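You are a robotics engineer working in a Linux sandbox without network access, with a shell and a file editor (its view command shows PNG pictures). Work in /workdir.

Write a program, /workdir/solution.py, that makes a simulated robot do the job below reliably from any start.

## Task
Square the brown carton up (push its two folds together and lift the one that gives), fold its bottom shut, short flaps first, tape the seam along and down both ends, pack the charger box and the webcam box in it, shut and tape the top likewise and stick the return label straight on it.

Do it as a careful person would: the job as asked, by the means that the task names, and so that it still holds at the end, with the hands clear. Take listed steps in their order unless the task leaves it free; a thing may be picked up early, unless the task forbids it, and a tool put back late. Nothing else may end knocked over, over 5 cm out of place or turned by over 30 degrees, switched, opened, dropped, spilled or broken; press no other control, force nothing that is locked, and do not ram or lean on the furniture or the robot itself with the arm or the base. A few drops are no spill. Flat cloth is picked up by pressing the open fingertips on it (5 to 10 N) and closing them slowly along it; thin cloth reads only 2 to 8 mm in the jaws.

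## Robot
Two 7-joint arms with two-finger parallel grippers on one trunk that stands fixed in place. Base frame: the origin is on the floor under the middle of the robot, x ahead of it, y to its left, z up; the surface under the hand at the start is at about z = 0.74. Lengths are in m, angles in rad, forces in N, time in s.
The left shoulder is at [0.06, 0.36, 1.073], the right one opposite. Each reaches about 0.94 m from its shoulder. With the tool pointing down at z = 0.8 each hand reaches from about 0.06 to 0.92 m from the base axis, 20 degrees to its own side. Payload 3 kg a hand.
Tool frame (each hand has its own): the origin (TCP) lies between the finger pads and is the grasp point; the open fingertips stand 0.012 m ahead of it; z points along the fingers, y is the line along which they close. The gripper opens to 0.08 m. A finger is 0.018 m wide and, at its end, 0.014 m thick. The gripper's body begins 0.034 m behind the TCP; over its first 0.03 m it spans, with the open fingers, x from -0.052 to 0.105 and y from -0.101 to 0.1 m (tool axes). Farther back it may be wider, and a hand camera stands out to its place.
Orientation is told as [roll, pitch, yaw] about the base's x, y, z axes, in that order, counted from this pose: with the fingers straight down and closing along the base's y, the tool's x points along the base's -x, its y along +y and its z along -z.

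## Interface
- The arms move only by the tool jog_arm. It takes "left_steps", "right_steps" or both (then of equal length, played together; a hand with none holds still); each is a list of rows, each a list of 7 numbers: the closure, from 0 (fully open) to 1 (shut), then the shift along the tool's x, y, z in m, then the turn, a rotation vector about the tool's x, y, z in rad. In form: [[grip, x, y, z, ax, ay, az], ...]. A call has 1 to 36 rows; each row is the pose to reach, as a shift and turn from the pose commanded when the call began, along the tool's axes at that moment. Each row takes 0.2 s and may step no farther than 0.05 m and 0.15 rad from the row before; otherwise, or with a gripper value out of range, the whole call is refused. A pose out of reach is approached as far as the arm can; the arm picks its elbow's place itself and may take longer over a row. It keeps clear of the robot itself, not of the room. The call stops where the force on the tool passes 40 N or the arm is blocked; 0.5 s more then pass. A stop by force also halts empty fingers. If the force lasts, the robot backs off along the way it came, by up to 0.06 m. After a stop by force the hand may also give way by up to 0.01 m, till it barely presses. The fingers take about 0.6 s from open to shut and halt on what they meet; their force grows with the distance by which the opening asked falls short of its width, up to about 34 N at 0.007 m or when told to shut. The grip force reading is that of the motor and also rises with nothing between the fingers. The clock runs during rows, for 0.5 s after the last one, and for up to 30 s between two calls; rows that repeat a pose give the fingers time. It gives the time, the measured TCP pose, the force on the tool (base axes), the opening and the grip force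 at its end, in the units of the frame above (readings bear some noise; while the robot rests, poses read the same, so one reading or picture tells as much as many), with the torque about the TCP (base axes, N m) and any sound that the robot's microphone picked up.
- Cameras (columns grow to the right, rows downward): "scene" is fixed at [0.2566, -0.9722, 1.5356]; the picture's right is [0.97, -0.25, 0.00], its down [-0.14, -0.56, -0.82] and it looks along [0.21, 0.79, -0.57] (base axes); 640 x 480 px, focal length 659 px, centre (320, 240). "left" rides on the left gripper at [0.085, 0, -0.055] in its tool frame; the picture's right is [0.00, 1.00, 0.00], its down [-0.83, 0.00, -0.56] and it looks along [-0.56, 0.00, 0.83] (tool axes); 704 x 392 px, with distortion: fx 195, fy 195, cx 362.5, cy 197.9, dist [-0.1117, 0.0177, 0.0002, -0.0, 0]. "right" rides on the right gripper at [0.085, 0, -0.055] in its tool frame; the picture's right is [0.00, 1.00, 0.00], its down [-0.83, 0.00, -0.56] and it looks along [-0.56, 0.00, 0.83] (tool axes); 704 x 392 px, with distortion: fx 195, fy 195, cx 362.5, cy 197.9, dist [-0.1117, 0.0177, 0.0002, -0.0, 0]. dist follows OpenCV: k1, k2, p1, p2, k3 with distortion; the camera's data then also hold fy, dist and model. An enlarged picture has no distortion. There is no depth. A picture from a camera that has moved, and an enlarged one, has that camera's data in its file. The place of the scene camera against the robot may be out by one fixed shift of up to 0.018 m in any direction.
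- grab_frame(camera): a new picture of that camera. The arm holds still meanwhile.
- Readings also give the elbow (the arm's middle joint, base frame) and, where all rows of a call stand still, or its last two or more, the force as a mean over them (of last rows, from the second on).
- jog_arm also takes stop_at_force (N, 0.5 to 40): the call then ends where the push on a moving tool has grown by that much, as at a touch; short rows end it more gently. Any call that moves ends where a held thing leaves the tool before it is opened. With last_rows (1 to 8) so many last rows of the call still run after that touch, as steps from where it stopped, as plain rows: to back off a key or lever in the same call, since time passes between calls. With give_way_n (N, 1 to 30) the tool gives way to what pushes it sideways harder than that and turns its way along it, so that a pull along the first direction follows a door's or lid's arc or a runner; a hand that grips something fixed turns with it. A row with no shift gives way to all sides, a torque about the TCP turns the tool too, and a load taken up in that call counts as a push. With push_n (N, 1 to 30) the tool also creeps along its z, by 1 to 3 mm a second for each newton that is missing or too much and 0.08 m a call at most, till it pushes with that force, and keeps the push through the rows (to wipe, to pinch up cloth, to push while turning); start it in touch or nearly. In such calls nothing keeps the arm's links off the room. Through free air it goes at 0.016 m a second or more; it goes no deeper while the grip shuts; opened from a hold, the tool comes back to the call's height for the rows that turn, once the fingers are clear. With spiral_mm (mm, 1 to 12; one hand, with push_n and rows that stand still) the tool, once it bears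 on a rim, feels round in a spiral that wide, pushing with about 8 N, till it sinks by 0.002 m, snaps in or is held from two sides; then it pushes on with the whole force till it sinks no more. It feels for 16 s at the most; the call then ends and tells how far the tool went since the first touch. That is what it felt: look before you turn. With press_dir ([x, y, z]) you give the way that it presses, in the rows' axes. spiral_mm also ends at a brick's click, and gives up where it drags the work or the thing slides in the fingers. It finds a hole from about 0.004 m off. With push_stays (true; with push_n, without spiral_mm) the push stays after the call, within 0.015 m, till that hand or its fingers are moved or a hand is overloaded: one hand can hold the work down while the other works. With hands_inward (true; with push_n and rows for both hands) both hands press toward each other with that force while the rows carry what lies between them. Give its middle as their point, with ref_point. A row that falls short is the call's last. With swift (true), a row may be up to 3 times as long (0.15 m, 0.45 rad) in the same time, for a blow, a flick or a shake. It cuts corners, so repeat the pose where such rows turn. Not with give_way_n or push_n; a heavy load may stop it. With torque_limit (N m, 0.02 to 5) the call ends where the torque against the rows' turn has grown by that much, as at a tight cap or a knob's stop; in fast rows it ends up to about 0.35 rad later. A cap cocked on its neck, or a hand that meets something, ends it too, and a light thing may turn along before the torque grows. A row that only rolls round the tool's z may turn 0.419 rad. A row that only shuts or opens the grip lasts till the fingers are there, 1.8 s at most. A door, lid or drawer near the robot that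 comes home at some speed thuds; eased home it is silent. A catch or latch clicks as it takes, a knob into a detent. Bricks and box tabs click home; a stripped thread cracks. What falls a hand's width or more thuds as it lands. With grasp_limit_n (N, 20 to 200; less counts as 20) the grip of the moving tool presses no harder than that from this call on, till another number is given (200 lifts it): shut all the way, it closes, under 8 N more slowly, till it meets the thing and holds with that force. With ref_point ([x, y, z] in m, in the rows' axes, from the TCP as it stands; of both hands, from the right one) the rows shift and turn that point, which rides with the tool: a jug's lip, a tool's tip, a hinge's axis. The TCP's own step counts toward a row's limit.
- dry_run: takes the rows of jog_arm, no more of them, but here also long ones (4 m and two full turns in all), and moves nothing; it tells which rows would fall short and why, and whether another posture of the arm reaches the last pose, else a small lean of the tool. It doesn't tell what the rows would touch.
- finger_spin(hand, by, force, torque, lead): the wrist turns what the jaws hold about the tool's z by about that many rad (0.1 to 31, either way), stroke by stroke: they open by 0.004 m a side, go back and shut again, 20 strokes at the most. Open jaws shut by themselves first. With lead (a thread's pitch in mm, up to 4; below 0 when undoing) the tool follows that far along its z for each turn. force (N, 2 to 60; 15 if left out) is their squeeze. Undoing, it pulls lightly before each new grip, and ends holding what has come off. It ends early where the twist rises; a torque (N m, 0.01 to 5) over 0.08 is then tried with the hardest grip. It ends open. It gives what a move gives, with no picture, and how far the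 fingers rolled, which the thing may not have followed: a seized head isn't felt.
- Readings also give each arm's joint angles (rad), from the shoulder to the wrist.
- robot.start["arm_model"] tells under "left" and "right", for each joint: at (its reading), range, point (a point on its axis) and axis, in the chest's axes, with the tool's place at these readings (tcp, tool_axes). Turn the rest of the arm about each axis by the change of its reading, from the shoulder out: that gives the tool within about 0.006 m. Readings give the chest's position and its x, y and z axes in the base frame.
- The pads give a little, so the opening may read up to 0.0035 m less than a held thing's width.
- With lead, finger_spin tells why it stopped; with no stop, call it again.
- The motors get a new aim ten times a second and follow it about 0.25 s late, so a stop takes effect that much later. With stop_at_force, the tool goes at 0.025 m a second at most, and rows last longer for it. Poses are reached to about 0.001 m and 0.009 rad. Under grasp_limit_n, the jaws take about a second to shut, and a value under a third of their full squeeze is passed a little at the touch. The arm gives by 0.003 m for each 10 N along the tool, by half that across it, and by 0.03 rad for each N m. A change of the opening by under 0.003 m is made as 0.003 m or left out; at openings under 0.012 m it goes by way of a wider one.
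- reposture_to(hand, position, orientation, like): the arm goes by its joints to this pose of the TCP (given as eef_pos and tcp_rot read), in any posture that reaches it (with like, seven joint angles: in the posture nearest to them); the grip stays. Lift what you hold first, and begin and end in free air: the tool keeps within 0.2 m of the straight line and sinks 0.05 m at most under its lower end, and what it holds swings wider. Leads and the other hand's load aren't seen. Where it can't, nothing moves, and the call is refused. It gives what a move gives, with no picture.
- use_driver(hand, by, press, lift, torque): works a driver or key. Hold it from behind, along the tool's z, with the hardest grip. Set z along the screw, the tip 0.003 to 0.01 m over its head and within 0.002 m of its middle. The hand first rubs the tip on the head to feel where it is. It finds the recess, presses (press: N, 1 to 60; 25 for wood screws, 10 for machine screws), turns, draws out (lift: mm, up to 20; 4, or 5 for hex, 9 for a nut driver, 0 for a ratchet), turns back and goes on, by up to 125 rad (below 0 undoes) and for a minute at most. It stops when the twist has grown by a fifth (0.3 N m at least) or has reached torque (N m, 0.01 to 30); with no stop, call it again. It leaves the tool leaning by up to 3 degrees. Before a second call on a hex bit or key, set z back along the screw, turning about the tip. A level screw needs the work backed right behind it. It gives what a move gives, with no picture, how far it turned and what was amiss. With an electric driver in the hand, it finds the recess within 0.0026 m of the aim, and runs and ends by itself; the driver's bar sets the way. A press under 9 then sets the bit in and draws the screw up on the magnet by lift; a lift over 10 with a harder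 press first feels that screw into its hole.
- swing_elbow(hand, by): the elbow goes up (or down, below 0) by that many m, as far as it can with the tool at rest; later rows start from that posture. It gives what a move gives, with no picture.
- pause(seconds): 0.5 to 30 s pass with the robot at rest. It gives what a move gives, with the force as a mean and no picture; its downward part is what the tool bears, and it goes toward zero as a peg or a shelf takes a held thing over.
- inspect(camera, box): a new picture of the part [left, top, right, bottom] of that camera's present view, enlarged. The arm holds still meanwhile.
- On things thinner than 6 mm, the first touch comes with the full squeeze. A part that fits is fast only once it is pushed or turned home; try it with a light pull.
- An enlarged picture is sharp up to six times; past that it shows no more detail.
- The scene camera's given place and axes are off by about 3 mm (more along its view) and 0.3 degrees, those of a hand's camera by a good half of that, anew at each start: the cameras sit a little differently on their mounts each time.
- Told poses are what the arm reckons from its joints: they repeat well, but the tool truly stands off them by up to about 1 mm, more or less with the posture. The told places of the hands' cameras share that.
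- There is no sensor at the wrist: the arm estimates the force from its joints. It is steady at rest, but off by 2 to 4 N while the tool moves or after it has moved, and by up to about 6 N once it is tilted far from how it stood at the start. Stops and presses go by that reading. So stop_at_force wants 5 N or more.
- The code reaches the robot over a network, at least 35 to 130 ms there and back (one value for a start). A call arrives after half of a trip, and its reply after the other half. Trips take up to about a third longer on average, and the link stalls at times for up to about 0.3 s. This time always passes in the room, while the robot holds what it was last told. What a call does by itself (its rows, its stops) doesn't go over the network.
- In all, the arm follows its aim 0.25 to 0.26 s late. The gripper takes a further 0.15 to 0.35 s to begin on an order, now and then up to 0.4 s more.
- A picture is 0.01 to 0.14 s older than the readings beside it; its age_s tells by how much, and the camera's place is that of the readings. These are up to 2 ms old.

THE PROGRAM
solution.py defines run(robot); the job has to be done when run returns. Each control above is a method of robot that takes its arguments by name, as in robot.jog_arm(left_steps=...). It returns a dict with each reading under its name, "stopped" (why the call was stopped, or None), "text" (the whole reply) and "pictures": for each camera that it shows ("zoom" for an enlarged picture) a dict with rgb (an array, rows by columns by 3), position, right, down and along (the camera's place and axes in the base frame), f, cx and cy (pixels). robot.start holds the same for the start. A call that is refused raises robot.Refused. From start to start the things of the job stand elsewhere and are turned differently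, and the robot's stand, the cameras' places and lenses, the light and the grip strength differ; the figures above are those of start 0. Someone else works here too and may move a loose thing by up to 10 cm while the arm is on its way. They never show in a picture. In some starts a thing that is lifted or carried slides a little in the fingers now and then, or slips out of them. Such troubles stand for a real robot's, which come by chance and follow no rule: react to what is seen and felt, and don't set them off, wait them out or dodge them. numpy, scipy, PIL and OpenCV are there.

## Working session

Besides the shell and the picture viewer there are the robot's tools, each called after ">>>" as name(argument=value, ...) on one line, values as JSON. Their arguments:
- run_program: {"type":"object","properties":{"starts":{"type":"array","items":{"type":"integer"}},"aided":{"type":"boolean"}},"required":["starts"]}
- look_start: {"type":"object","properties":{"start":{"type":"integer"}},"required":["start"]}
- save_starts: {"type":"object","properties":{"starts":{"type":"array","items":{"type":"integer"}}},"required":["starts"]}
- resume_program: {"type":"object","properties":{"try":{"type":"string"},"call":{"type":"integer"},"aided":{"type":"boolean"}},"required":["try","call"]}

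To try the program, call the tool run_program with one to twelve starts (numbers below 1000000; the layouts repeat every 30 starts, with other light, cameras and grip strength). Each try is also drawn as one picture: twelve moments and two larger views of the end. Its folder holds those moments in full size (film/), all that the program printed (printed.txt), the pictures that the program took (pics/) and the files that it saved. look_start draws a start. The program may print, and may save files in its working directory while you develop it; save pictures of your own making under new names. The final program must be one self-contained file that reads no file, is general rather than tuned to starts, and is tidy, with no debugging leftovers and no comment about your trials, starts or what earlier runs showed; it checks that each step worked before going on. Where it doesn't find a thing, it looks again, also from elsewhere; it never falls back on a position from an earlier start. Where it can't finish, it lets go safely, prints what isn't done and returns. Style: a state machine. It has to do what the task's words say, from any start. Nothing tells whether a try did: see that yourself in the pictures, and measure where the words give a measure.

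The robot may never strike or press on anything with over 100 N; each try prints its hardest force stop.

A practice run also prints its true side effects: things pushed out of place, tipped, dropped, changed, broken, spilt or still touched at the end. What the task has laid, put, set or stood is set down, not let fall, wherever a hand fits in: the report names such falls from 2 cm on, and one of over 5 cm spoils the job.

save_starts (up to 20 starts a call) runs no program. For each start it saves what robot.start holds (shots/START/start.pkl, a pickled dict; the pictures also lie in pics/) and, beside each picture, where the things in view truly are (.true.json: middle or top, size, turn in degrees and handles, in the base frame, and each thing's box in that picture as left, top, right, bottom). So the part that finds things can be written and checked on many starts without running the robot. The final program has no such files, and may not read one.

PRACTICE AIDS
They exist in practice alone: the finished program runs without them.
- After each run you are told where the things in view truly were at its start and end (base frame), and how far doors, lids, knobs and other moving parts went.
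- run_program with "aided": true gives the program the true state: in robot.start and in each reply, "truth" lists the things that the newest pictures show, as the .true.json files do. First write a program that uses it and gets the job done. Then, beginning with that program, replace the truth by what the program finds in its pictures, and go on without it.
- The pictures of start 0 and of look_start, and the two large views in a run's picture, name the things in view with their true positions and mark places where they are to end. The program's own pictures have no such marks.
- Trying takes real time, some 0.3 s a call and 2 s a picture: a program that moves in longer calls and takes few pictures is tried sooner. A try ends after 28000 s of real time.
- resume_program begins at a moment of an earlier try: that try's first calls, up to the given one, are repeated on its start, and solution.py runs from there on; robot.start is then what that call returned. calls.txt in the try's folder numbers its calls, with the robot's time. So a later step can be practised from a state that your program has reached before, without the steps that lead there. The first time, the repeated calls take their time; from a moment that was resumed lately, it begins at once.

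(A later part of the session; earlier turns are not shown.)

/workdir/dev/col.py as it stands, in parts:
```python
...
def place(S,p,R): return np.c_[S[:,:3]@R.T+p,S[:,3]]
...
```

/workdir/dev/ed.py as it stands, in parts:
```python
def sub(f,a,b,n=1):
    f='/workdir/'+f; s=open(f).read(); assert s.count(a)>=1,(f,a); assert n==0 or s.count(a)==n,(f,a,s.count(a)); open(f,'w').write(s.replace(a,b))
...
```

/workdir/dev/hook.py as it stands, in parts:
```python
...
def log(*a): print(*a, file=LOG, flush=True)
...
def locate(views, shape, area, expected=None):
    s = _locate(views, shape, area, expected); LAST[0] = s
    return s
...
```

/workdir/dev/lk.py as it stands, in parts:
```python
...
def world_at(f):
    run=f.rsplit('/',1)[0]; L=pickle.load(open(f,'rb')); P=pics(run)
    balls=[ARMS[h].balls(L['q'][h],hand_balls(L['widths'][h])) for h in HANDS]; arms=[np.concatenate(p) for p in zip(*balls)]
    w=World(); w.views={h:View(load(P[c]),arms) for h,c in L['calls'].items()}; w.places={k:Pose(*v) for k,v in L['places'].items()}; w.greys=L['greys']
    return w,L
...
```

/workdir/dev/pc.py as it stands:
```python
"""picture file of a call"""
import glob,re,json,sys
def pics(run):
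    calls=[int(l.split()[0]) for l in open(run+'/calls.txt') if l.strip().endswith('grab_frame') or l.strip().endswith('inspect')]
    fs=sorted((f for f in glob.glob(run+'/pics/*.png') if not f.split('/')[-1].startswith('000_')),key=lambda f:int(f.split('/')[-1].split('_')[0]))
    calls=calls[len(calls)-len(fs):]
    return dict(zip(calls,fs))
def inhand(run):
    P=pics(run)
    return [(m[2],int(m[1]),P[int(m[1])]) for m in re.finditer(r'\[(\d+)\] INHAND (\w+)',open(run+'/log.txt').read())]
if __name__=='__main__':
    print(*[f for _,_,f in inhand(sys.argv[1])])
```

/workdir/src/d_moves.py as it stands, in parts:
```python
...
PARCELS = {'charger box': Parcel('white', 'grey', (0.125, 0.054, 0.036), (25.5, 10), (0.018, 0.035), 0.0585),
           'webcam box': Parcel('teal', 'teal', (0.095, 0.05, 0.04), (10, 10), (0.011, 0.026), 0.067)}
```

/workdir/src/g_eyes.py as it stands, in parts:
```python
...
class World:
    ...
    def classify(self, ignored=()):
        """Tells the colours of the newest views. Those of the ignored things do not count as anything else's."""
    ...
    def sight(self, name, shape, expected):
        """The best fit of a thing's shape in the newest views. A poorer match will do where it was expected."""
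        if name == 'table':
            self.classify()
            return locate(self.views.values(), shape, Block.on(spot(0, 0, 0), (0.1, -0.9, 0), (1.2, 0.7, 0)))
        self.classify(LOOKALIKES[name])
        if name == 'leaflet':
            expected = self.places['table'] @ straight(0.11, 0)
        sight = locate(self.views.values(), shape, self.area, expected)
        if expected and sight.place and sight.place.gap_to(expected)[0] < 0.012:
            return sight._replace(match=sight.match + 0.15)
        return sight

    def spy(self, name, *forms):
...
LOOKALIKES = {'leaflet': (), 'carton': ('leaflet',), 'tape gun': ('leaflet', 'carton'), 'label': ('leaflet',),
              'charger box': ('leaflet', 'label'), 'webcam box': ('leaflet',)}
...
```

```bash
cd /workdir && cp /tmp/src_ctx13a/d_moves.py src/d_moves.py && cat src/f_see.py
```

```text
# ---------------------------------------------------------------- seeing

class View:
    """A picture of a hand's camera. Colours are told against the grey of the table top."""

    def __init__(self, picture, arms):
        self.camera = Pose(vec(*picture['position']),
                           np.column_stack([picture['right'], picture['down'], picture['along']]))
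        self.focus, self.centre = vec(picture['f'], picture['fy']), vec(picture['cx'], picture['cy'])
        self.bend = picture['dist'][:2]
        self.rgb = cv2.GaussianBlur(picture['rgb'].astype(np.float32), (0, 0), 0.7) + 2
        self.size = self.rgb.shape[1::-1]
        rows, columns = np.indices(self.rgb.shape[:2])
        bent = (np.dstack([columns, rows]) - self.centre) / self.focus
        straight = bent
        for _ in range(12):
            straight = 0.3 * straight + 0.7 * bent / self.bending(straight)
        rays = np.dstack([straight, np.ones(rows.shape)]) @ self.camera.R.T
        self.rays = (rays / np.linalg.norm(rays, axis=2, keepdims=True)).astype(np.float32)
        self.open = ~self.hidden_by(*arms)
        self.on_table = self.rays[..., 2] < -0.6
        self.maps = {}

    def bending(self, points):
        square = (points * points).sum(-1, keepdims=True)
        return 1 + square * (self.bend[0] + square * self.bend[1])

    def project(self, points):
        local = self.camera.inverse() @ points
        straight = local[..., :2] / np.maximum(local[..., 2:], 0.01)
        straight = straight / np.maximum(1, np.linalg.norm(straight, axis=-1, keepdims=True) / 3.5)
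        return self.centre + self.focus * straight * self.bending(straight)

    def hidden_by(self, centres, radii):
        offsets = centres - self.camera.p
        distances = np.linalg.norm(offsets, axis=1)
        apart = distances > radii + 0.02
        toward = (offsets / distances[:, None])[apart].astype(np.float32)
        covered = (self.rays[::4, ::4] @ toward.T > np.sqrt(1 - (radii / distances)[apart] ** 2)).any(2)
        return cv2.resize(cv2.dilate(covered.astype(np.uint8), np.ones((3, 3))), self.size) > 0

    def silhouette(self, faces):
        mask = np.zeros(self.open.shape, np.uint8)
        for outline in np.round(self.project(faces) * 16).astype(np.int32):
            cv2.fillPoly(mask, [outline], 1, cv2.LINE_8, 4)
        return mask

    def housing_colour(self):
        """The log colour of the gripper's own housing. Over a bare top it is nearly that of the table."""
        return np.median(np.log(self.rgb[345:385, 250:470]), (0, 1)) + vec(0.03, 0.05, 0.05)

    def table_colour(self, usual):
        """The log colour that the table top has, or would have, at each pixel."""
        logs = np.log(self.rgb)
        tint = logs[..., [0, 2]] - logs[..., 1:2]
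        grey = area = self.on_table & self.open & (self.rgb[..., 1] > 50)
        middle = usual[[0, 2]] - usual[1]
        for reach in (0.06, 0.05, 0.05):
            grey = area & (np.linalg.norm(tint - middle, axis=2) < reach)
            if grey.sum() < 3000:
                return np.broadcast_to(usual, logs.shape), usual
            middle = np.median(tint[grey], 0)
        level = np.median(logs[grey, 1])
        field = np.full(grey.shape, level, np.float32)
        for above in (0.2, 0.12, 0.1):
            off = logs[..., 1] - field
            weight = (grey & (off < above) & (off > -0.3)).astype(np.float32)
            field = (smooth(weight * logs[..., 1]) + 0.01 * level) / (smooth(weight) + 0.01)
        cast = vec(middle[0], 0, middle[1])
        return field[..., None] + cast, level + cast

    def classify(self, usual):
        """Maps each kind of surface, from -1 (surely not) through 0 (unknown) to 1. Gives the table's colour."""
        reference, usual = self.table_colour(usual)
        logs = (np.log(self.rgb) - reference).astype(np.float32)
        red, green, blue = np.where(self.rgb > 250, logs.max(2, keepdims=True), logs).transpose(2, 0, 1)
        redness, blueness = red - green, blue - green
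        tint = np.hypot(redness, blueness)
        warmth, blush = 1.45 * redness - 2.15 * blueness, redness + 0.68 * blueness
        lit = (self.rgb[..., 1] - 14) / 8
        white = np.minimum((green - 0.14) / 0.1, (0.16 - tint) / 0.04)
        dark = np.minimum((-0.4 - green) / 0.25, (-0.08 - warmth) / 0.15)
        grey = np.minimum((0.1 - tint) / 0.05, (green + 0.7) / 0.2)
        cream = np.minimum.reduce([(redness - blueness - 0.035) / 0.03, (green + 0.3) / 0.2, (0.2 - tint) / 0.05])
        kinds = {'card': np.minimum.reduce([(warmth - 0.5) / 0.4, (0.3 - blush) / 0.1, lit]),
                 'tape': np.minimum((warmth - 1.6) / 0.3, lit),
                 'roll': np.minimum.reduce([(warmth - 0.6) / 0.5, (0.4 - blush) / 0.2, lit]),
                 'red': np.minimum((blush - 0.4) / 0.35, lit),
                 'teal': np.maximum(np.minimum((-redness - 0.18) / 0.15, lit), np.minimum((green - 0.1) / 0.1, 0)),
                 'white': white, 'feeder': np.maximum(dark, white), 'paper': np.maximum(cream, white),
                 'grey': np.maximum(grey, -0.15)}
        for kind, values in kinds.items():
            values = np.clip(values, -1, 1)
            if kind in ('card', 'roll', 'paper', 'feeder', 'white'):
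                values = np.where(self.on_table, values, np.clip(values, -0.1 if kind == 'paper' else -1, 0.1))
            elif kind == 'grey':
                values = np.where(self.rays[..., 2] < -0.65, values, -0.15)
            self.maps[kind] = values * self.open
        self.maps.update(warmth=warmth, blue=blue)
        return usual

    def evidence(self, kind, faces):
        mask = self.silhouette(faces)
        return cv2.mean(self.maps[kind], mask)[0] * cv2.countNonZero(mask)

    def sample(self, kind, points):
        """A map's values at points in space; 0 outside the picture."""
        pixels = self.project(points).astype(np.float32)
        return cv2.remap(self.maps[kind], pixels[..., 0], pixels[..., 1], cv2.INTER_LINEAR)


def smooth(image):
    small = cv2.resize(image, None, fx=0.125, fy=0.125, interpolation=cv2.INTER_AREA)
    return cv2.resize(cv2.GaussianBlur(small, (0, 0), 5), image.shape[::-1])


def quad(*corners):
    corners = np.array(corners, float)
    shares = np.linspace(0, 1, 6, endpoint=False)[:, None, None]
    return (corners + shares * (np.roll(corners, -1, 0) - corners)).swapaxes(0, 1).reshape(1, -1, 3)


def plate(x0, x1, y0, y1, z):
    return quad((x0, y0, z), (x1, y0, z), (x1, y1, z), (x0, y1, z))


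def disc(x, y, z, radius):
    return np.array([[(x + radius * cosd(angle), y + radius * sind(angle), z) for angle in range(0, 360, 15)]])


def prism(face, height, every=6):
    """A level plate or disc with the sides that reach from it down by a height."""
    rim = face[0, ::every]
    sides = [quad(a, b, b - height * Z, a - height * Z) for a, b in zip(rim, np.roll(rim, -1, 0))]
    return np.vstack([face, *sides])


class Shape(namedtuple('Shape', 'parts turns extras size', defaults=[(), None])):
    """What a thing looks like: parts(*extras) gives (kind of surface, faces) pairs in the thing's frame.

    It is sought in the given turns against the table. Extras are further measures, each as (usual value, spread).
    The carton's shapes have a size: half its extent in x and in y, and its height.
    """

    @property
    def usual_parts(self):
        return self.parts(*(usual for usual, _ in self.extras))


Sight = namedtuple('Sight', 'place extras match')


def climb(cost, values, steps):
    """Values of lower cost, sought in steps of about that size."""
    simplex = values + np.vstack([np.zeros(len(values)), np.diag(steps)])
    return minimize(cost, values, method='Nelder-Mead',
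                    options={'initial_simplex': simplex, 'maxfev': 18 * len(values), 'xatol': 0, 'fatol': 0}).x


def fit(views, shape, start, steps, rounds):
    """Climbs from (x, y, yaw, *extras) to where the shape covers the most of its colours."""
    usual, spread = np.reshape(shape.extras, (-1, 2)).T

    def cost(values):
        return -evidence(views, shape, values) + 30 * (((values[3:] - usual) / spread) ** 2).sum()
    values = vec(*start)
    for shrink in (1, 0.4, 0.15)[:rounds]:
        values = climb(cost, values, shrink * vec(*steps, *spread))
    return -cost(values), values


def evidence(views, shape, values):
    place = spot(*values[:3])
    return sum(view.evidence(kind, place @ faces) for kind, faces in shape.parts(*values[3:]) for view in views)


def match(views, shape, place, extras):
    """Near 1 where the shape is filled with its colours and they end at its outline; 0 if it is out of sight."""
    inside, around = [], []
    for kind, faces in shape.parts(*extras):
        area = seen = 0
        for view in views:
            mask = view.silhouette(place @ faces)
            rim = cv2.dilate(mask, np.ones((13, 13))) > cv2.dilate(mask, np.ones((3, 3)))
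            inside.append(view.maps[kind][(mask > 0) & view.open & view.on_table])
            around.append(view.maps[kind][rim & view.open & view.on_table])
            area, seen = area + mask.sum(), seen + np.count_nonzero(inside[-1])
        if seen < max(50, area / 5):
            return 0.0
    inside, around = np.concatenate(inside), np.concatenate(around)
    return (inside > 0).sum() / np.count_nonzero(inside) - (around > 0).sum() / max(len(around), 50)


def likely_places(views, shape, area, count=6):
    """Rough places (x, y, yaw) where the shape's plan covers the most of its colours, as seen from above."""
    cell = max(0.005, max(np.ptp(faces[..., :2]) for _, faces in shape.usual_parts) / 50)
    x, y = (np.arange(-half, half, cell) for half in area.half[:2])
    ground = area.pose @ np.dstack([*np.meshgrid(x, y), np.zeros((len(y), len(x)))]) * (1, 1, 0) + TABLE_Z * Z
    layers = [(faces, sum(view.sample(kind, ground + np.median(faces[..., 2]) * Z) for view in views))
              for kind, faces in shape.usual_parts]
    found = []
    for turn in shape.turns:
        total = 0
        for faces, seen in layers:
            plan = np.zeros((81, 81), np.float32)
            for outline in np.round((faces @ rot(Z, turn).T)[..., :2] / cell + 40).astype(np.int32):
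                cv2.fillPoly(plan, [outline], 1)
            total = total + cv2.filter2D(seen, -1, plan, borderType=cv2.BORDER_CONSTANT)
        for peak in np.argwhere((total == cv2.dilate(total, np.ones((15, 15)))) & (total > max(0, total.max() / 2))):
            found.append((total[tuple(peak)], *ground[tuple(peak)][:2], area.pose.yaw + turn))
    chosen = []
    for _, *place in sorted(found, reverse=True):
        if all(math.dist(place[:2], other[:2]) > 0.04 or abs(wrap(place[2] - other[2])) > 25 for other in chosen):
            chosen.append(place)
    return chosen[:count]


def locate(views, shape, area, expected=None):
    """Where a thing lies: near the expected place, or else anywhere in the area."""
    usual = [value for value, _ in shape.extras]

    def sight(starts):
        rough = [fit(views, shape, start, (0.012, 0.012, 7), 1) for start in starts]
        _, values = fit(views, shape, max(rough, key=lambda result: result[0])[1], (0.004, 0.004, 2), 3)
        place = spot(*values[:3])
        return Sight(place, values[3:], match(views, shape, place, values[3:]))
    best = Sight(None, None, 0.0)
    if expected is not None:
        best = sight([(*expected.p[:2], expected.yaw, *usual)])
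        if best.match > 0.7 and best.place.gap_to(expected)[0] < 0.02:
            return best
    starts = [(*place, *usual) for place in likely_places(views, shape, area)]
    return max([best, sight(starts)], key=lambda found: found.match) if starts else best


def slid(along, across, droop):
    """Where the gun is against where it was gripped, once it has slid and pivoted between the fingers."""
    R = rot(Y, droop)
    return Pose(GUN_GRIP.p - R @ GUN_GRIP.p + vec(along, 0, across), R)


def locate_held_gun(view, gripped):
    """How the gun has slid from the pose in which it was gripped, and the share of its shape that has its colours."""
    spread = vec(0.006, 0.003, 8)

    def cost(values):
        pose = gripped @ slid(*values)
        return 30 * ((values / spread) ** 2).sum() - sum(view.evidence(kind, pose @ faces) for kind, faces in HELD_GUN)
    values = min((vec(0, 0, droop) for droop in range(-6, 19, 2)), key=cost)
    for shrink in (0.5, 0.2, 0.1):
        values = climb(cost, values, shrink * spread)
    inside = np.concatenate([view.maps[kind][(view.silhouette(gripped @ slid(*values) @ faces) > 0) & view.open]
                             for kind, faces in HELD_GUN])
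    return slid(*values), (inside > 0).sum() / max(len(inside), 500)


def locate_held_label(view, tool):
    """How many degrees the label is turned between the fingers, and how clearly its bright edges stand out."""
    length, half = 2 * LABEL_HALF[0], LABEL_HALF[1]
    edges = vec(*[((x, 0, length), Z) for x in np.linspace(-0.85, 0.85, 16) * half],
                *[((side * half, 0, z), side * X) for z in np.linspace(0.55, 0.95, 8) * length for side in (-1, 1)])
    pairs = edges[:, 0] + np.multiply.outer((-0.003, 0.003), edges[:, 1])

    def cost(values):
        inside, outside = view.sample('blue', tool @ Pose(values[1:], rot(Y, values[0])) @ pairs)
        return 0.01 * ((values[1:] / 0.01) ** 2).sum() - np.tanh((inside - outside) / 0.4).mean()
    values = min((vec(twist, x, 0, z) for twist in range(-24, 25, 2) for x in (-0.004, 0, 0.004)
                  for z in (-0.004, 0, 0.004, 0.008)), key=cost)
    for shrink in (1, 0.4):
        values = climb(cost, values, shrink * vec(2, 0.003, 0.005, 0.003))
    return values[0], -cost(values)


# ---------------------------------------------------------------- what the things look like

def rigid(*parts):
    return lambda: parts


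def lying_carton(angle):
    """The squared carton on its long wall, open toward the robot."""
    reach = LONG_WALL / 2 + FLAP
    upper = vec(0, -WIDTH * cosd(angle), WIDTH * sind(angle) + BOARD)
    corners = [vec(0, -END, 0), vec(0, END, 0), vec(0, END, BOARD) + upper, vec(0, -END, BOARD) + upper]
    return [('card', np.vstack([quad(a - reach * X, a + reach * X, b + reach * X, b - reach * X)
                                for a, b in zip(corners, corners[1:] + corners[:1])]))]


def standing_carton(top, closed, near, far, left, right):
    """The carton with its long flaps' creases at that height and its upper flaps folded in by these angles."""
    faces = [plate(-SIDE, SIDE, -END, END, 0)] if closed else []
    for out, along, angle, crease in ((-SIDE * X, END * Y, near, top), (SIDE * X, END * Y, far, top),
                                      (END * Y, SIDE * X, left, top - BOARD), (-END * Y, SIDE * X, right, top - BOARD)):
        hinge, span = out + crease * Z, along - 1.5 * BOARD * unit(along)
        edge = hinge + FLAP * (cosd(angle) * Z - sind(angle) * unit(out))
        faces += [quad(out - along, out + along, hinge + along, hinge - along),
                  quad(hinge - span, hinge + span, edge + span, edge - span)]
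    return [('card', np.vstack(faces))]


def lying(angle):
    return Shape(lying_carton, range(-60, 61, 15), ((angle, 15),),
                 (TUBE / 2, END + 0.01 + WIDTH * cosd(angle), WIDTH * sind(angle) + 0.01))


def standing(upright, long, short):
    """The carton upright or bottom up, its upper flaps folded in by about these (angle, spread)."""
    crease = UPRIGHT if upright else BOTTOM_UP
    size = SIDE + FLAP * max(0, -sind(long[0])), END, crease + BOARD + FLAP * max(cosd(long[0]), cosd(short[0]))
    return Shape(lambda *angles: standing_carton(crease, upright, *angles), range(-60, 61, 15),
                 (long, long, short, short), size)


UNFOLDED, SPREAD, SPRUNG, LEVEL, TAPED = (0, 6), (-52, 15), (53, 12), (88, 5), (90, 1)


def parcel(kind, length, width, height):
    top = plate(-length / 2, length / 2, -width / 2, width / 2, height)
    return Shape(rigid((kind, top if kind == 'white' else prism(top, height))), range(0, 180, 15))


TABLE_TOP = plate(-0.275, 0.275, -0.4, 0.4, 0)
TABLE = Shape(rigid(('grey', TABLE_TOP)), range(-70, 71, 10))
LEAFLET_TOP = vec(0.116, 0, 0.28)
LEAFLET = Shape(rigid(('paper', quad(-0.21 * Y, 0.21 * Y, 0.21 * Y + LEAFLET_TOP, -0.21 * Y + LEAFLET_TOP))),
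                (-15, 0, 15))
FLAT_CARTON = Shape(rigid(('card', plate(-0.1265, 0.1265, -0.185, 0.185, 0.006))), range(-60, 61, 10), size=FLAT)
GUN = Shape(rigid(('roll', np.vstack([disc(*ROLL, z, 0.055) for z in (0.005, 0.03, 0.052)])),
                  *[('red', prism(plate(-0.058, 0.069, -0.01, 0.01, 0.045), 0.03)),
                    ('red', disc(*ROLL, 0.052, 0.037))] * 2), range(0, 360, 10))
HELD_GUN = [('tape', prism(disc(*ROLL, 0.053, 0.056), 0.048, 2)),
            ('red', prism(plate(-0.06, 0.069, -0.008, 0.008, 0.045), 0.032))]
HANDLE_TOP = plate(-0.02, 0, -0.006, 0.006, 0.046)
LABEL_FACE = plate(-0.057, 0.057, -0.038, 0.038, LABEL_HEIGHT)
FEEDER = Shape(rigid(('feeder', prism(plate(-0.022, 0.081, -0.056, 0.056, 0.07), 0.07))), range(-60, 61, 15))
LABEL = Shape(rigid(*FEEDER.usual_parts, *[('white', LABEL_FACE)] * 2), FEEDER.turns)
STUCK_LABEL = Shape(rigid(('white', plate(-0.038, 0.038, -0.057, 0.057, LID))), range(0, 180, 15))
```

```bash
cd /workdir && cat dev/lk.py
```

```text
"""load a look: views(run, n)"""
import sys,glob,json,pickle
sys.path.insert(0,'/workdir/dev')
exec(''.join(open(f).read() for f in sorted(glob.glob('/workdir/src/*.py'))))
from PIL import Image
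from pc import pics
np.set_printoptions(precision=3,suppress=True,linewidth=200)
START=pickle.load(open('/workdir/shots/16/start.pkl','rb')); ARMS={h:Arm(h,START) for h in HANDS}
def load(f):
    d=json.load(open(f[:-4]+'.json')); d['rgb']=np.array(Image.open(f).convert('RGB')); return d
def world_at(f):
    run=f.rsplit('/',1)[0]; L=pickle.load(open(f,'rb')); P=pics(run)
    balls=[ARMS[h].balls(L['q'][h],hand_balls(L['widths'][h])) for h in HANDS]; arms=[np.concatenate(p) for p in zip(*balls)]
    w=World(); w.views={h:View(load(P[c]),arms) for h,c in L['calls'].items()}; w.places={k:Pose(*v) for k,v in L['places'].items()}; w.greys=L['greys']
    return w,L
def bgr(v): return np.clip(v.rgb[:,:,::-1],0,255).astype(np.uint8).copy()
def draw(im,v,faces,col=(0,255,0)):
    cv2.drawContours(im,cv2.findContours(v.silhouette(faces),cv2.RETR_LIST,cv2.CHAIN_APPROX_NONE)[0],-1,col,1); return im
def mapim(m): return (np.dstack([np.clip(-m,0,1),np.clip(m,0,1),0*m])*255).astype(np.uint8)
```

```bash
cd /workdir && cat > /tmp/c.py <<'E'
exec(open('/workdir/dev/lk.py').read())
import re
def cases():
    for run in sorted(glob.glob('runs/0[78]*_start*')):
        try: txt=open(run+'/log.txt').read()
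        except: continue
        for m in re.finditer(r'\[(\d+)\] spy (\w+ box) (m=(\S+) (\[.*?\])|nothing)',txt):
            if m[4] is None or float(m[4])<0.55:
                f=f'{run}/look_{int(m[1])-1:03d}.pkl'
                if glob.glob(f): yield f,m[2],m[4]
def one(c):
    f,name,m=c
    try: w,L=world_at(f)
    except Exception as e: return f'{f} {e!r}'[:80]
    if len(w.views)<2: return None
    w.classify(LOOKALIKES[name]); s=[locate([v],w.shapes[name],w.area) for v in w.views.values()]
    b=max(s,key=lambda s:s.match); c=L['places']['carton']
    if b.match<0.6: return None
    return f"{f[5:]} {L['state']} {name} {m} -> {b.match:.2f} {b.place.p[:2]} old {L['places'].get(name,[[0,0]])[0][:2]} carton {np.linalg.norm(b.place.p[:2]-c[0][:2]):.2f}"
from multiprocessing import Pool
C=list(cases()); print(len(C))
with Pool(2) as p:
    for r in p.imap(one,C):
        if r: print(r,flush=True)
E
OMP_NUM_THREADS=1 timeout 550 python /tmp/c.py | cut -c1-170 | tail -50
```

```text
43
070_start60/look_405.pkl check_box webcam box 0.38 -> 0.95 [ 0.435 -0.204] old [0.603 0.152] carton 0.02
070_start73/look_412.pkl check_box webcam box 0.42 -> 0.94 [ 0.392 -0.237] old [ 0.557 -0.001] carton 0.03
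070_start78/look_422.pkl check_box webcam box 0.40 -> 0.94 [ 0.385 -0.056] old [0.436 0.235] carton 0.03
070_start79/look_419.pkl check_box webcam box 0.35 -> 0.93 [ 0.367 -0.077] old [0.438 0.211] carton 0.02
070_start80/look_407.pkl check_box webcam box 0.44 -> 0.95 [ 0.393 -0.261] old [0.509 0.151] carton 0.03
070_start81/look_090.pkl check_standing webcam box 0.54 -> 0.89 [0.604 0.095] old [0.605 0.097] carton 0.27
070_start81/look_398.pkl check_box webcam box 0.41 -> 0.96 [ 0.466 -0.26 ] old [0.607 0.099] carton 0.03
070_start82/look_399.pkl check_box webcam box 0.32 -> 0.97 [ 0.423 -0.25 ] old [0.53  0.133] carton 0.01
070_start84/look_440.pkl check_box webcam box 0.36 -> 0.90 [ 0.366 -0.092] old [0.541 0.143] carton 0.02
076_start300012/look_501.pkl check_box webcam box 0.39 -> 0.96 [ 0.382 -0.192] old [0.441 0.031] carton 0.01
076_start300016/look_433.pkl check_box webcam box 0.37 -> 0.94 [ 0.44  -0.245] old [0.492 0.202] carton 0.03
076_start300018/look_406.pkl check_box webcam box 0.43 -> 0.94 [ 0.398 -0.237] old [0.435 0.236] carton 0.01
076_start300020/look_439.pkl check_box webcam box 0.41 -> 0.95 [ 0.363 -0.217] old [0.501 0.154] carton 0.02
076_start300021/look_089.pkl check_standing webcam box 0.54 -> 0.87 [0.609 0.094] old [0.608 0.097] carton 0.27
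076_start300021/look_409.pkl check_box webcam box 0.41 -> 0.93 [ 0.46  -0.299] old [0.655 0.154] carton 0.04
076_start300022/look_392.pkl check_box webcam box 0.46 -> 0.95 [ 0.455 -0.218] old [0.529 0.137] carton 0.02
076_start300024/look_090.pkl check_standing webcam box 0.54 -> 0.80 [0.542 0.142] old [0.543 0.142] carton 0.29
076_start300024/look_304.pkl check_upright webcam box 0.54 -> 0.82 [0.543 0.141] old [0.543 0.142] carton 0.25
076_start300024/look_432.pkl check_box webcam box 0.44 -> 0.92 [ 0.417 -0.242] old [0.529 0.13 ] carton 0.03
076_start300025/look_085.pkl check_standing webcam box 0.53 -> 0.86 [0.49  0.048] old [0.489 0.051] carton 0.28
076_start300025/look_299.pkl check_upright webcam box 0.53 -> 0.88 [0.491 0.049] old [0.489 0.051] carton 0.21
076_start300025/look_396.pkl check_box webcam box 0.29 -> 0.93 [ 0.342 -0.149] old [0.49  0.051] carton 0.02
076_start300026/look_086.pkl check_standing webcam box 0.54 -> 0.88 [0.511 0.112] old [0.51  0.112] carton 0.27
076_start300026/look_395.pkl check_box webcam box 0.45 -> 0.93 [ 0.385 -0.229] old [0.512 0.113] carton 0.02
076_start300027/look_428.pkl check_box webcam box 0.43 -> 0.93 [ 0.392 -0.241] old [0.431 0.167] carton 0.03
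076_start300028/look_395.pkl check_box webcam box 0.39 -> 0.91 [ 0.4   -0.263] old [0.433 0.13 ] carton 0.03
079_start420001/look_403.pkl check_box webcam box 0.43 -> 0.96 [ 0.387 -0.19 ] old [0.579 0.084] carton 0.02
079_start420002/look_377.pkl check_box webcam box 0.38 -> 0.96 [ 0.403 -0.238] old [0.433 0.118] carton 0.01
079_start420003/look_392.pkl check_box webcam box 0.41 -> 0.94 [ 0.41  -0.225] old [0.533 0.266] carton 0.03
079_start420004/look_403.pkl check_box webcam box 0.44 -> 0.96 [ 0.399 -0.267] old [0.509 0.127] carton 0.03
079_start420005/look_334.pkl check_upright webcam box 0.53 -> 0.90 [0.475 0.074] old [0.475 0.074] carton 0.23
079_start420005/look_452.pkl check_box webcam box 0.49 -> 0.96 [ 0.373 -0.191] old [0.478 0.073] carton 0.02
079_start420009/look_425.pkl check_box webcam box 0.42 -> 0.94 [ 0.363 -0.043] old [0.459 0.205] carton 0.03
079_start420012/look_427.pkl check_box webcam box 0.40 -> 0.95 [ 0.397 -0.189] old [0.434 0.032] carton 0.02
079_start420017/look_400.pkl check_box webcam box 0.43 -> 0.95 [ 0.378 -0.195] old [0.483 0.137] carton 0.01
079_start420019/look_407.pkl check_box webcam box 0.39 -> 0.93 [ 0.371 -0.189] old [0.412 0.255] carton 0.01
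079_start420027/look_416.pkl check_box webcam box 0.42 -> 0.91 [ 0.388 -0.237] old [0.432 0.168] carton 0.03
079_start420029/look_084.pkl check_standing webcam box 0.53 -> 0.80 [0.504 0.094] old [0.504 0.095] carton 0.24
079_start420029/look_433.pkl check_box webcam box 0.40 -> 0.95 [ 0.397 -0.219] old [0.461 0.081] carton 0.01
080_start420023/look_455.pkl check_box webcam box 0.47 -> 0.98 [ 0.561 -0.134] old [0.806 0.098] carton 0.03
081_start420023/look_526.pkl check_box webcam box 0.48 -> 0.98 [ 0.562 -0.134] old [0.792 0.102] carton 0.03
082_start420023/look_489.pkl check_box webcam box 0.00 -> 0.87 [ 0.684 -0.022] old [0.809 0.098] carton 0.19
082_start420023/look_558.pkl check_box webcam box 0.48 -> 0.96 [ 0.563 -0.135] old [0.681 0.081] carton 0.03
```

```bash
cd /workdir && python - <<'E'
import sys; sys.path.insert(0,'dev')
from ed import *
f='src/g_eyes.py'
sub(f,'''        """The best fit of a thing's shape in the newest views. A poorer match will do where it was expected."""
''','''        """The best fit of a thing's shape in the newest views. A poorer match will do where it was expected.

        The carton may hide a box from one camera; then a good match in the other view counts.
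        """
''')
sub(f,'''            return sight._replace(match=sight.match + 0.15)
        return sight
''','''            sight = sight._replace(match=sight.match + 0.15)
        if name in PARCELS and sight.match < 0.55 and len(self.views) > 1:
            alone = max((locate([view], shape, self.area) for view in self.views.values()), key=lambda one: one.match)
            return alone if alone.match > 0.75 else sight
        return sight
''')
E
python dev/make.py; awk 'length>120' src/*.py
```

```text
(no output)
```

>>> run_program(starts=[600000,600006,600007,600008,600010,600011,600013,600014,600015,600023,600018,600026])

```text
start 600000: the program ran to its end; ended at 1144 s after 631 calls; force stops 0; side effects: none; picture: runs/083_start600000/film.png
truly, at the start (base frame, m): brown carton middle [0.497, -0.039, 0.742], turned -69.0 degrees; charger box middle [0.45, 0.172, 0.758], turned 96.0 degrees; brown carton inside top [0.455, -0.055, 0.818], turned -69.0 degrees; webcam box middle [0.603, 0.149, 0.76], turned 50.0 degrees; return label middle [0.718, 0.171, 0.815], turned -94.0 degrees; brown carton back bottom flap middle [0.469, -0.211, 0.751], turned to 0.0 degrees (shut 90.0, open 0.0); brown carton back wall middle [0.551, -0.179, 0.751], turned to 178.0 degrees (shut 90.0, open 0.0); brown carton right bottom flap middle [0.485, -0.242, 0.744], turned to -0.0 degrees (shut 90.0, open 0.0); brown carton right wall middle [0.564, -0.212, 0.744], turned to 2.0 degrees (shut 90.0, open 0.0); brown carton back top flap middle [0.634, -0.146, 0.751], turned to 0.0 degrees (shut 90.0, open 0.0); brown carton right top flap middle [0.643, -0.18, 0.744], turned to -0.0 degrees (shut 90.0, open 0.0); label feeder middle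 [0.744, 0.169, 0.777], turned -94.0 degrees; brown carton front bottom flap middle [0.414, -0.072, 0.742], turned to 0.0 degrees (shut 90.0, open 0.0); brown carton left top flap middle [0.563, 0.025, 0.748], turned to 0.0 degrees (shut 90.0, open 0.0); brown carton left bottom flap middle [0.405, -0.038, 0.748], turned to 0.0 degrees (shut 90.0, open 0.0); brown carton left wall middle [0.484, -0.007, 0.748], turned to 2.0 degrees (shut 90.0, open 0.0)
truly, at the end (base frame, m): return label middle [0.456, -0.216, 0.845], turned 171.0 degrees; brown carton right top flap middle [0.413, -0.277, 0.838], turned to 92.0 degrees (shut 90.0, open 0.0); brown carton right wall middle [0.408, -0.315, 0.792], turned to 87.5 degrees (shut 90.0, open 0.0); brown carton back top flap middle [0.39, -0.201, 0.843], turned to 90.1 degrees (shut 90.0, open 0.0); brown carton front top flap middle [0.467, -0.209, 0.843], turned to 90.3 degrees (shut 90.0, open 0.0); red tape gun middle [0.557, -0.429, 0.769], turned 3.0 degrees
truly, parts that move: brown carton back bottom flap turns from 90 (shut) to 0 (open) degrees: 0 at the start, -1.7 to 90.5 on the way, 90 at the end; brown carton back wall turns from 90 (shut) to 0 (open) degrees: 178 at the start, 45.3 to 178 on the way, 92.5 at the end; brown carton right bottom flap turns from 90 (shut) to 0 (open) degrees: -0 at the start, -0 to 161.6 on the way, 95 at the end; brown carton right wall turns from 90 (shut) to 0 (open) degrees: 2 at the start, 2 to 134.7 on the way, 87.5 at the end; brown carton back top flap turns from 90 (shut) to 0 (open) degrees: 0 at the start, -88 to 90.3 on the way, 90.1 at the end; brown carton right top flap turns from 90 (shut) to 0 (open) degrees: -0 at the start, -0.1 to 151.8 on the way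, 92 at the end; brown carton front bottom flap turns from 90 (shut) to 0 (open) degrees: 0 at the start, -1.5 to 90.4 on the way, 90 at the end; brown carton left top flap turns from 90 (shut) to 0 (open) degrees: 0 at the start, -0.2 to 147 on the way, 90 at the end
Done.
end 631 check_label 1018s

start 600006: the program ran to its end; ended at 1095 s after 616 calls; force stops 0; side effects: none; picture: runs/083_start600006/film.png
truly, at the start (base frame, m): brown carton middle [0.538, -0.118, 0.742], turned -93.0 degrees; charger box middle [0.36, 0.057, 0.758], turned 71.0 degrees; brown carton inside top [0.493, -0.116, 0.818], turned -93.0 degrees; webcam box middle [0.482, 0.083, 0.76], turned 21.0 degrees; return label middle [0.626, 0.073, 0.815], turned -85.0 degrees; carton leaflet middle [0.757, -0.227, 0.882], turned -89.0 degrees; brown carton back top flap middle [0.62, -0.272, 0.751], turned to 0.0 degrees (shut 90.0, open 0.0); brown carton right top flap middle [0.614, -0.307, 0.744], turned to -0.0 degrees (shut 90.0, open 0.0); label feeder middle [0.652, 0.075, 0.777], turned -85.0 degrees; brown carton back wall middle [0.531, -0.268, 0.751], turned to 178.0 degrees (shut 90.0, open 0.0); brown carton right wall middle [0.529, -0.303, 0.744], turned to 2.0 degrees (shut 90.0, open 0.0); brown carton front top flap middle [0.626, -0.122, 0.742], turned to 0.0 degrees (shut 90.0, open 0.0); brown carton left top flap middle [0.624, -0.087, 0.748], turned to 0.0 degrees (shut 90.0, open 0.0); brown carton back bottom flap middle [0.442, -0.264, 0.751], turned to 0.0 degrees (shut 90.0, open 0.0); brown carton left wall middle [0.539, -0.083, 0.748], turned to 2.0 degrees (shut 90.0, open 0.0); brown carton right bottom flap middle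 [0.444, -0.299, 0.744], turned to -0.0 degrees (shut 90.0, open 0.0)
truly, at the end (base frame, m): brown carton middle [0.475, -0.208, 0.792], turned -99.0 degrees; return label middle [0.427, -0.206, 0.845], turned 171.0 degrees; brown carton right top flap middle [0.386, -0.272, 0.837], turned to 92.9 degrees (shut 90.0, open 0.0); brown carton right wall middle [0.381, -0.31, 0.792], turned to 87.6 degrees (shut 90.0, open 0.0); red tape gun middle [0.473, -0.526, 0.769], turned 2.0 degrees; brown carton front top flap middle [0.437, -0.203, 0.843], turned to 90.3 degrees (shut 90.0, open 0.0); brown carton back top flap middle [0.36, -0.197, 0.843], turned to 90.1 degrees (shut 90.0, open 0.0)
truly, parts that move: brown carton back top flap turns from 90 (shut) to 0 (open) degrees: 0 at the start, -87 to 90.3 on the way, 90.1 at the end; brown carton right top flap turns from 90 (shut) to 0 (open) degrees: -0 at the start, -0 to 153.3 on the way, 92.9 at the end; brown carton back wall turns from 90 (shut) to 0 (open) degrees: 178 at the start, 45.3 to 178 on the way, 92.4 at the end; brown carton right wall turns from 90 (shut) to 0 (open) degrees: 2 at the start, 2 to 134.7 on the way, 87.6 at the end; brown carton front top flap turns from 90 (shut) to 0 (open) degrees: 0 at the start, -88 to 90.3 on the way, 90.3 at the end; brown carton left top flap turns from 90 (shut) to 0 (open) degrees: 0 at the start, 0 to 146 on the way, 90 at the end; brown carton back bottom flap turns from 90 (shut) to 0 (open) degrees: 0 at the start, -1.9 to 90.5 on the way, 90 at the end; brown carton left wall turns from 90 (shut) to 0 (open) degrees: 2 at the start, 2 to 134.7 on the way, 87.6 at the end
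Done.
end 616 check_label 911s

start 600007: the program ran to its end; ended at 1140 s after 652 calls; force stops 0; side effects: none; picture: runs/083_start600007/film.png
truly, at the start (base frame, m): brown carton middle [0.487, -0.026, 0.742], turned -85.0 degrees; charger box middle [0.439, 0.179, 0.758], turned -161.0 degrees; brown carton inside top [0.443, -0.03, 0.818], turned -85.0 degrees; webcam box middle [0.62, 0.21, 0.76], turned -49.0 degrees; return label middle [0.761, 0.224, 0.815], turned -83.0 degrees; brown carton back top flap middle [0.589, -0.167, 0.751], turned to 0.0 degrees (shut 90.0, open 0.0); brown carton back wall middle [0.501, -0.175, 0.751], turned to 178.0 degrees (shut 90.0, open 0.0); brown carton right wall middle [0.504, -0.21, 0.744], turned to 2.0 degrees (shut 90.0, open 0.0); brown carton front top flap middle [0.575, -0.017, 0.742], turned to 0.0 degrees (shut 90.0, open 0.0); carton leaflet middle [0.808, -0.081, 0.882], turned -91.0 degrees; brown carton left top flap middle [0.568, 0.017, 0.748], turned to 0.0 degrees (shut 90.0, open 0.0); brown carton back bottom flap middle [0.413, -0.183, 0.751], turned to 0.0 degrees (shut 90.0, open 0.0); brown carton left wall middle [0.484, 0.009, 0.748], turned to 2.0 degrees (shut 90.0, open 0.0); brown carton right bottom flap middle [0.42, -0.218, 0.744], turned to -0.0 degrees (shut 90.0, open 0.0); brown carton front bottom flap middle [0.399, -0.034, 0.742], turned to 0.0 degrees (shut 90.0, open 0.0); brown carton left bottom flap middle [0.399, 0.001, 0.748], turned to 0.0 degrees (shut 90.0, open 0.0)
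truly, at the end (base frame, m): brown carton middle [0.535, -0.154, 0.792], turned -116.0 degrees; return label middle [0.493, -0.134, 0.845], turned 154.0 degrees; brown carton right top flap middle [0.43, -0.188, 0.837], turned to 92.8 degrees (shut 90.0, open 0.0); red tape gun middle [0.541, -0.368, 0.769], turned -5.0 degrees
truly, parts that move: brown carton back top flap turns from 90 (shut) to 0 (open) degrees: 0 at the start, -88.5 to 90.3 on the way, 90.1 at the end; brown carton back wall turns from 90 (shut) to 0 (open) degrees: 178 at the start, 45.2 to 178 on the way, 92.6 at the end; brown carton right wall turns from 90 (shut) to 0 (open) degrees: 2 at the start, 2 to 134.8 on the way, 87.4 at the end; brown carton front top flap turns from 90 (shut) to 0 (open) degrees: 0 at the start, -88 to 90.3 on the way, 90.3 at the end; brown carton left top flap turns from 90 (shut) to 0 (open) degrees: 0 at the start, -0.2 to 147 on the way, 90 at the end; brown carton back bottom flap turns from 90 (shut) to 0 (open) degrees: 0 at the start, -1.7 to 90.5 on the way, 90 at the end; brown carton left wall turns from 90 (shut) to 0 (open) degrees: 2 at the start, 2 to 134.8 on the way, 87.4 at the end; brown carton right bottom flap turns from 90 (shut) to 0 (open) degrees: -0 at the start, -0.2 to 157.5 on the way, 92.5 at the end
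Done.
end 652 check_label 986s

start 600008: the program ran to its end; ended at 1141 s after 643 calls; force stops 0; side effects: none; picture: runs/083_start600008/film.png
truly, at the start (base frame, m): brown carton middle [0.538, -0.112, 0.742], turned -91.0 degrees; charger box middle [0.374, 0.1, 0.758], turned 99.0 degrees; brown carton inside top [0.494, -0.111, 0.818], turned -91.0 degrees; webcam box middle [0.565, 0.116, 0.76], turned -100.0 degrees; return label middle [0.706, 0.113, 0.815], turned -91.0 degrees; carton leaflet middle [0.759, -0.18, 0.882], turned -90.0 degrees; brown carton back wall middle [0.536, -0.262, 0.751], turned to 178.0 degrees (shut 90.0, open 0.0); brown carton back top flap middle [0.625, -0.264, 0.751], turned to 0.0 degrees (shut 90.0, open 0.0); brown carton right wall middle [0.535, -0.297, 0.744], turned to 2.0 degrees (shut 90.0, open 0.0); brown carton right top flap middle [0.62, -0.299, 0.744], turned to -0.0 degrees (shut 90.0, open 0.0); brown carton back bottom flap middle [0.447, -0.26, 0.751], turned to 0.0 degrees (shut 90.0, open 0.0); brown carton right bottom flap middle [0.45, -0.296, 0.744], turned to -0.0 degrees (shut 90.0, open 0.0); brown carton front top flap middle [0.627, -0.114, 0.742], turned to 0.0 degrees (shut 90.0, open 0.0); brown carton left wall middle [0.539, -0.077, 0.748], turned to 2.0 degrees (shut 90.0, open 0.0); label feeder middle [0.732, 0.112, 0.777], turned -91.0 degrees; brown carton left top flap middle [0.624, -0.079, 0.748], turned to 0.0 degrees (shut 90.0, open 0.0)
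truly, at the end (base frame, m): brown carton middle [0.495, -0.29, 0.792], turned -116.0 degrees; return label middle [0.451, -0.273, 0.845], turned 154.0 degrees; brown carton right top flap middle [0.391, -0.325, 0.837], turned to 92.8 degrees (shut 90.0, open 0.0); brown carton front top flap middle [0.461, -0.273, 0.843], turned to 90.3 degrees (shut 90.0, open 0.0); brown carton right wall middle [0.376, -0.36, 0.792], turned to 87.5 degrees (shut 90.0, open 0.0); brown carton back top flap middle [0.389, -0.245, 0.843], turned to 90.1 degrees (shut 90.0, open 0.0); red tape gun middle [0.514, -0.494, 0.769], turned 6.0 degrees; brown carton left top flap middle [0.458, -0.194, 0.839], turned to 90.0 degrees (shut 90.0, open 0.0)
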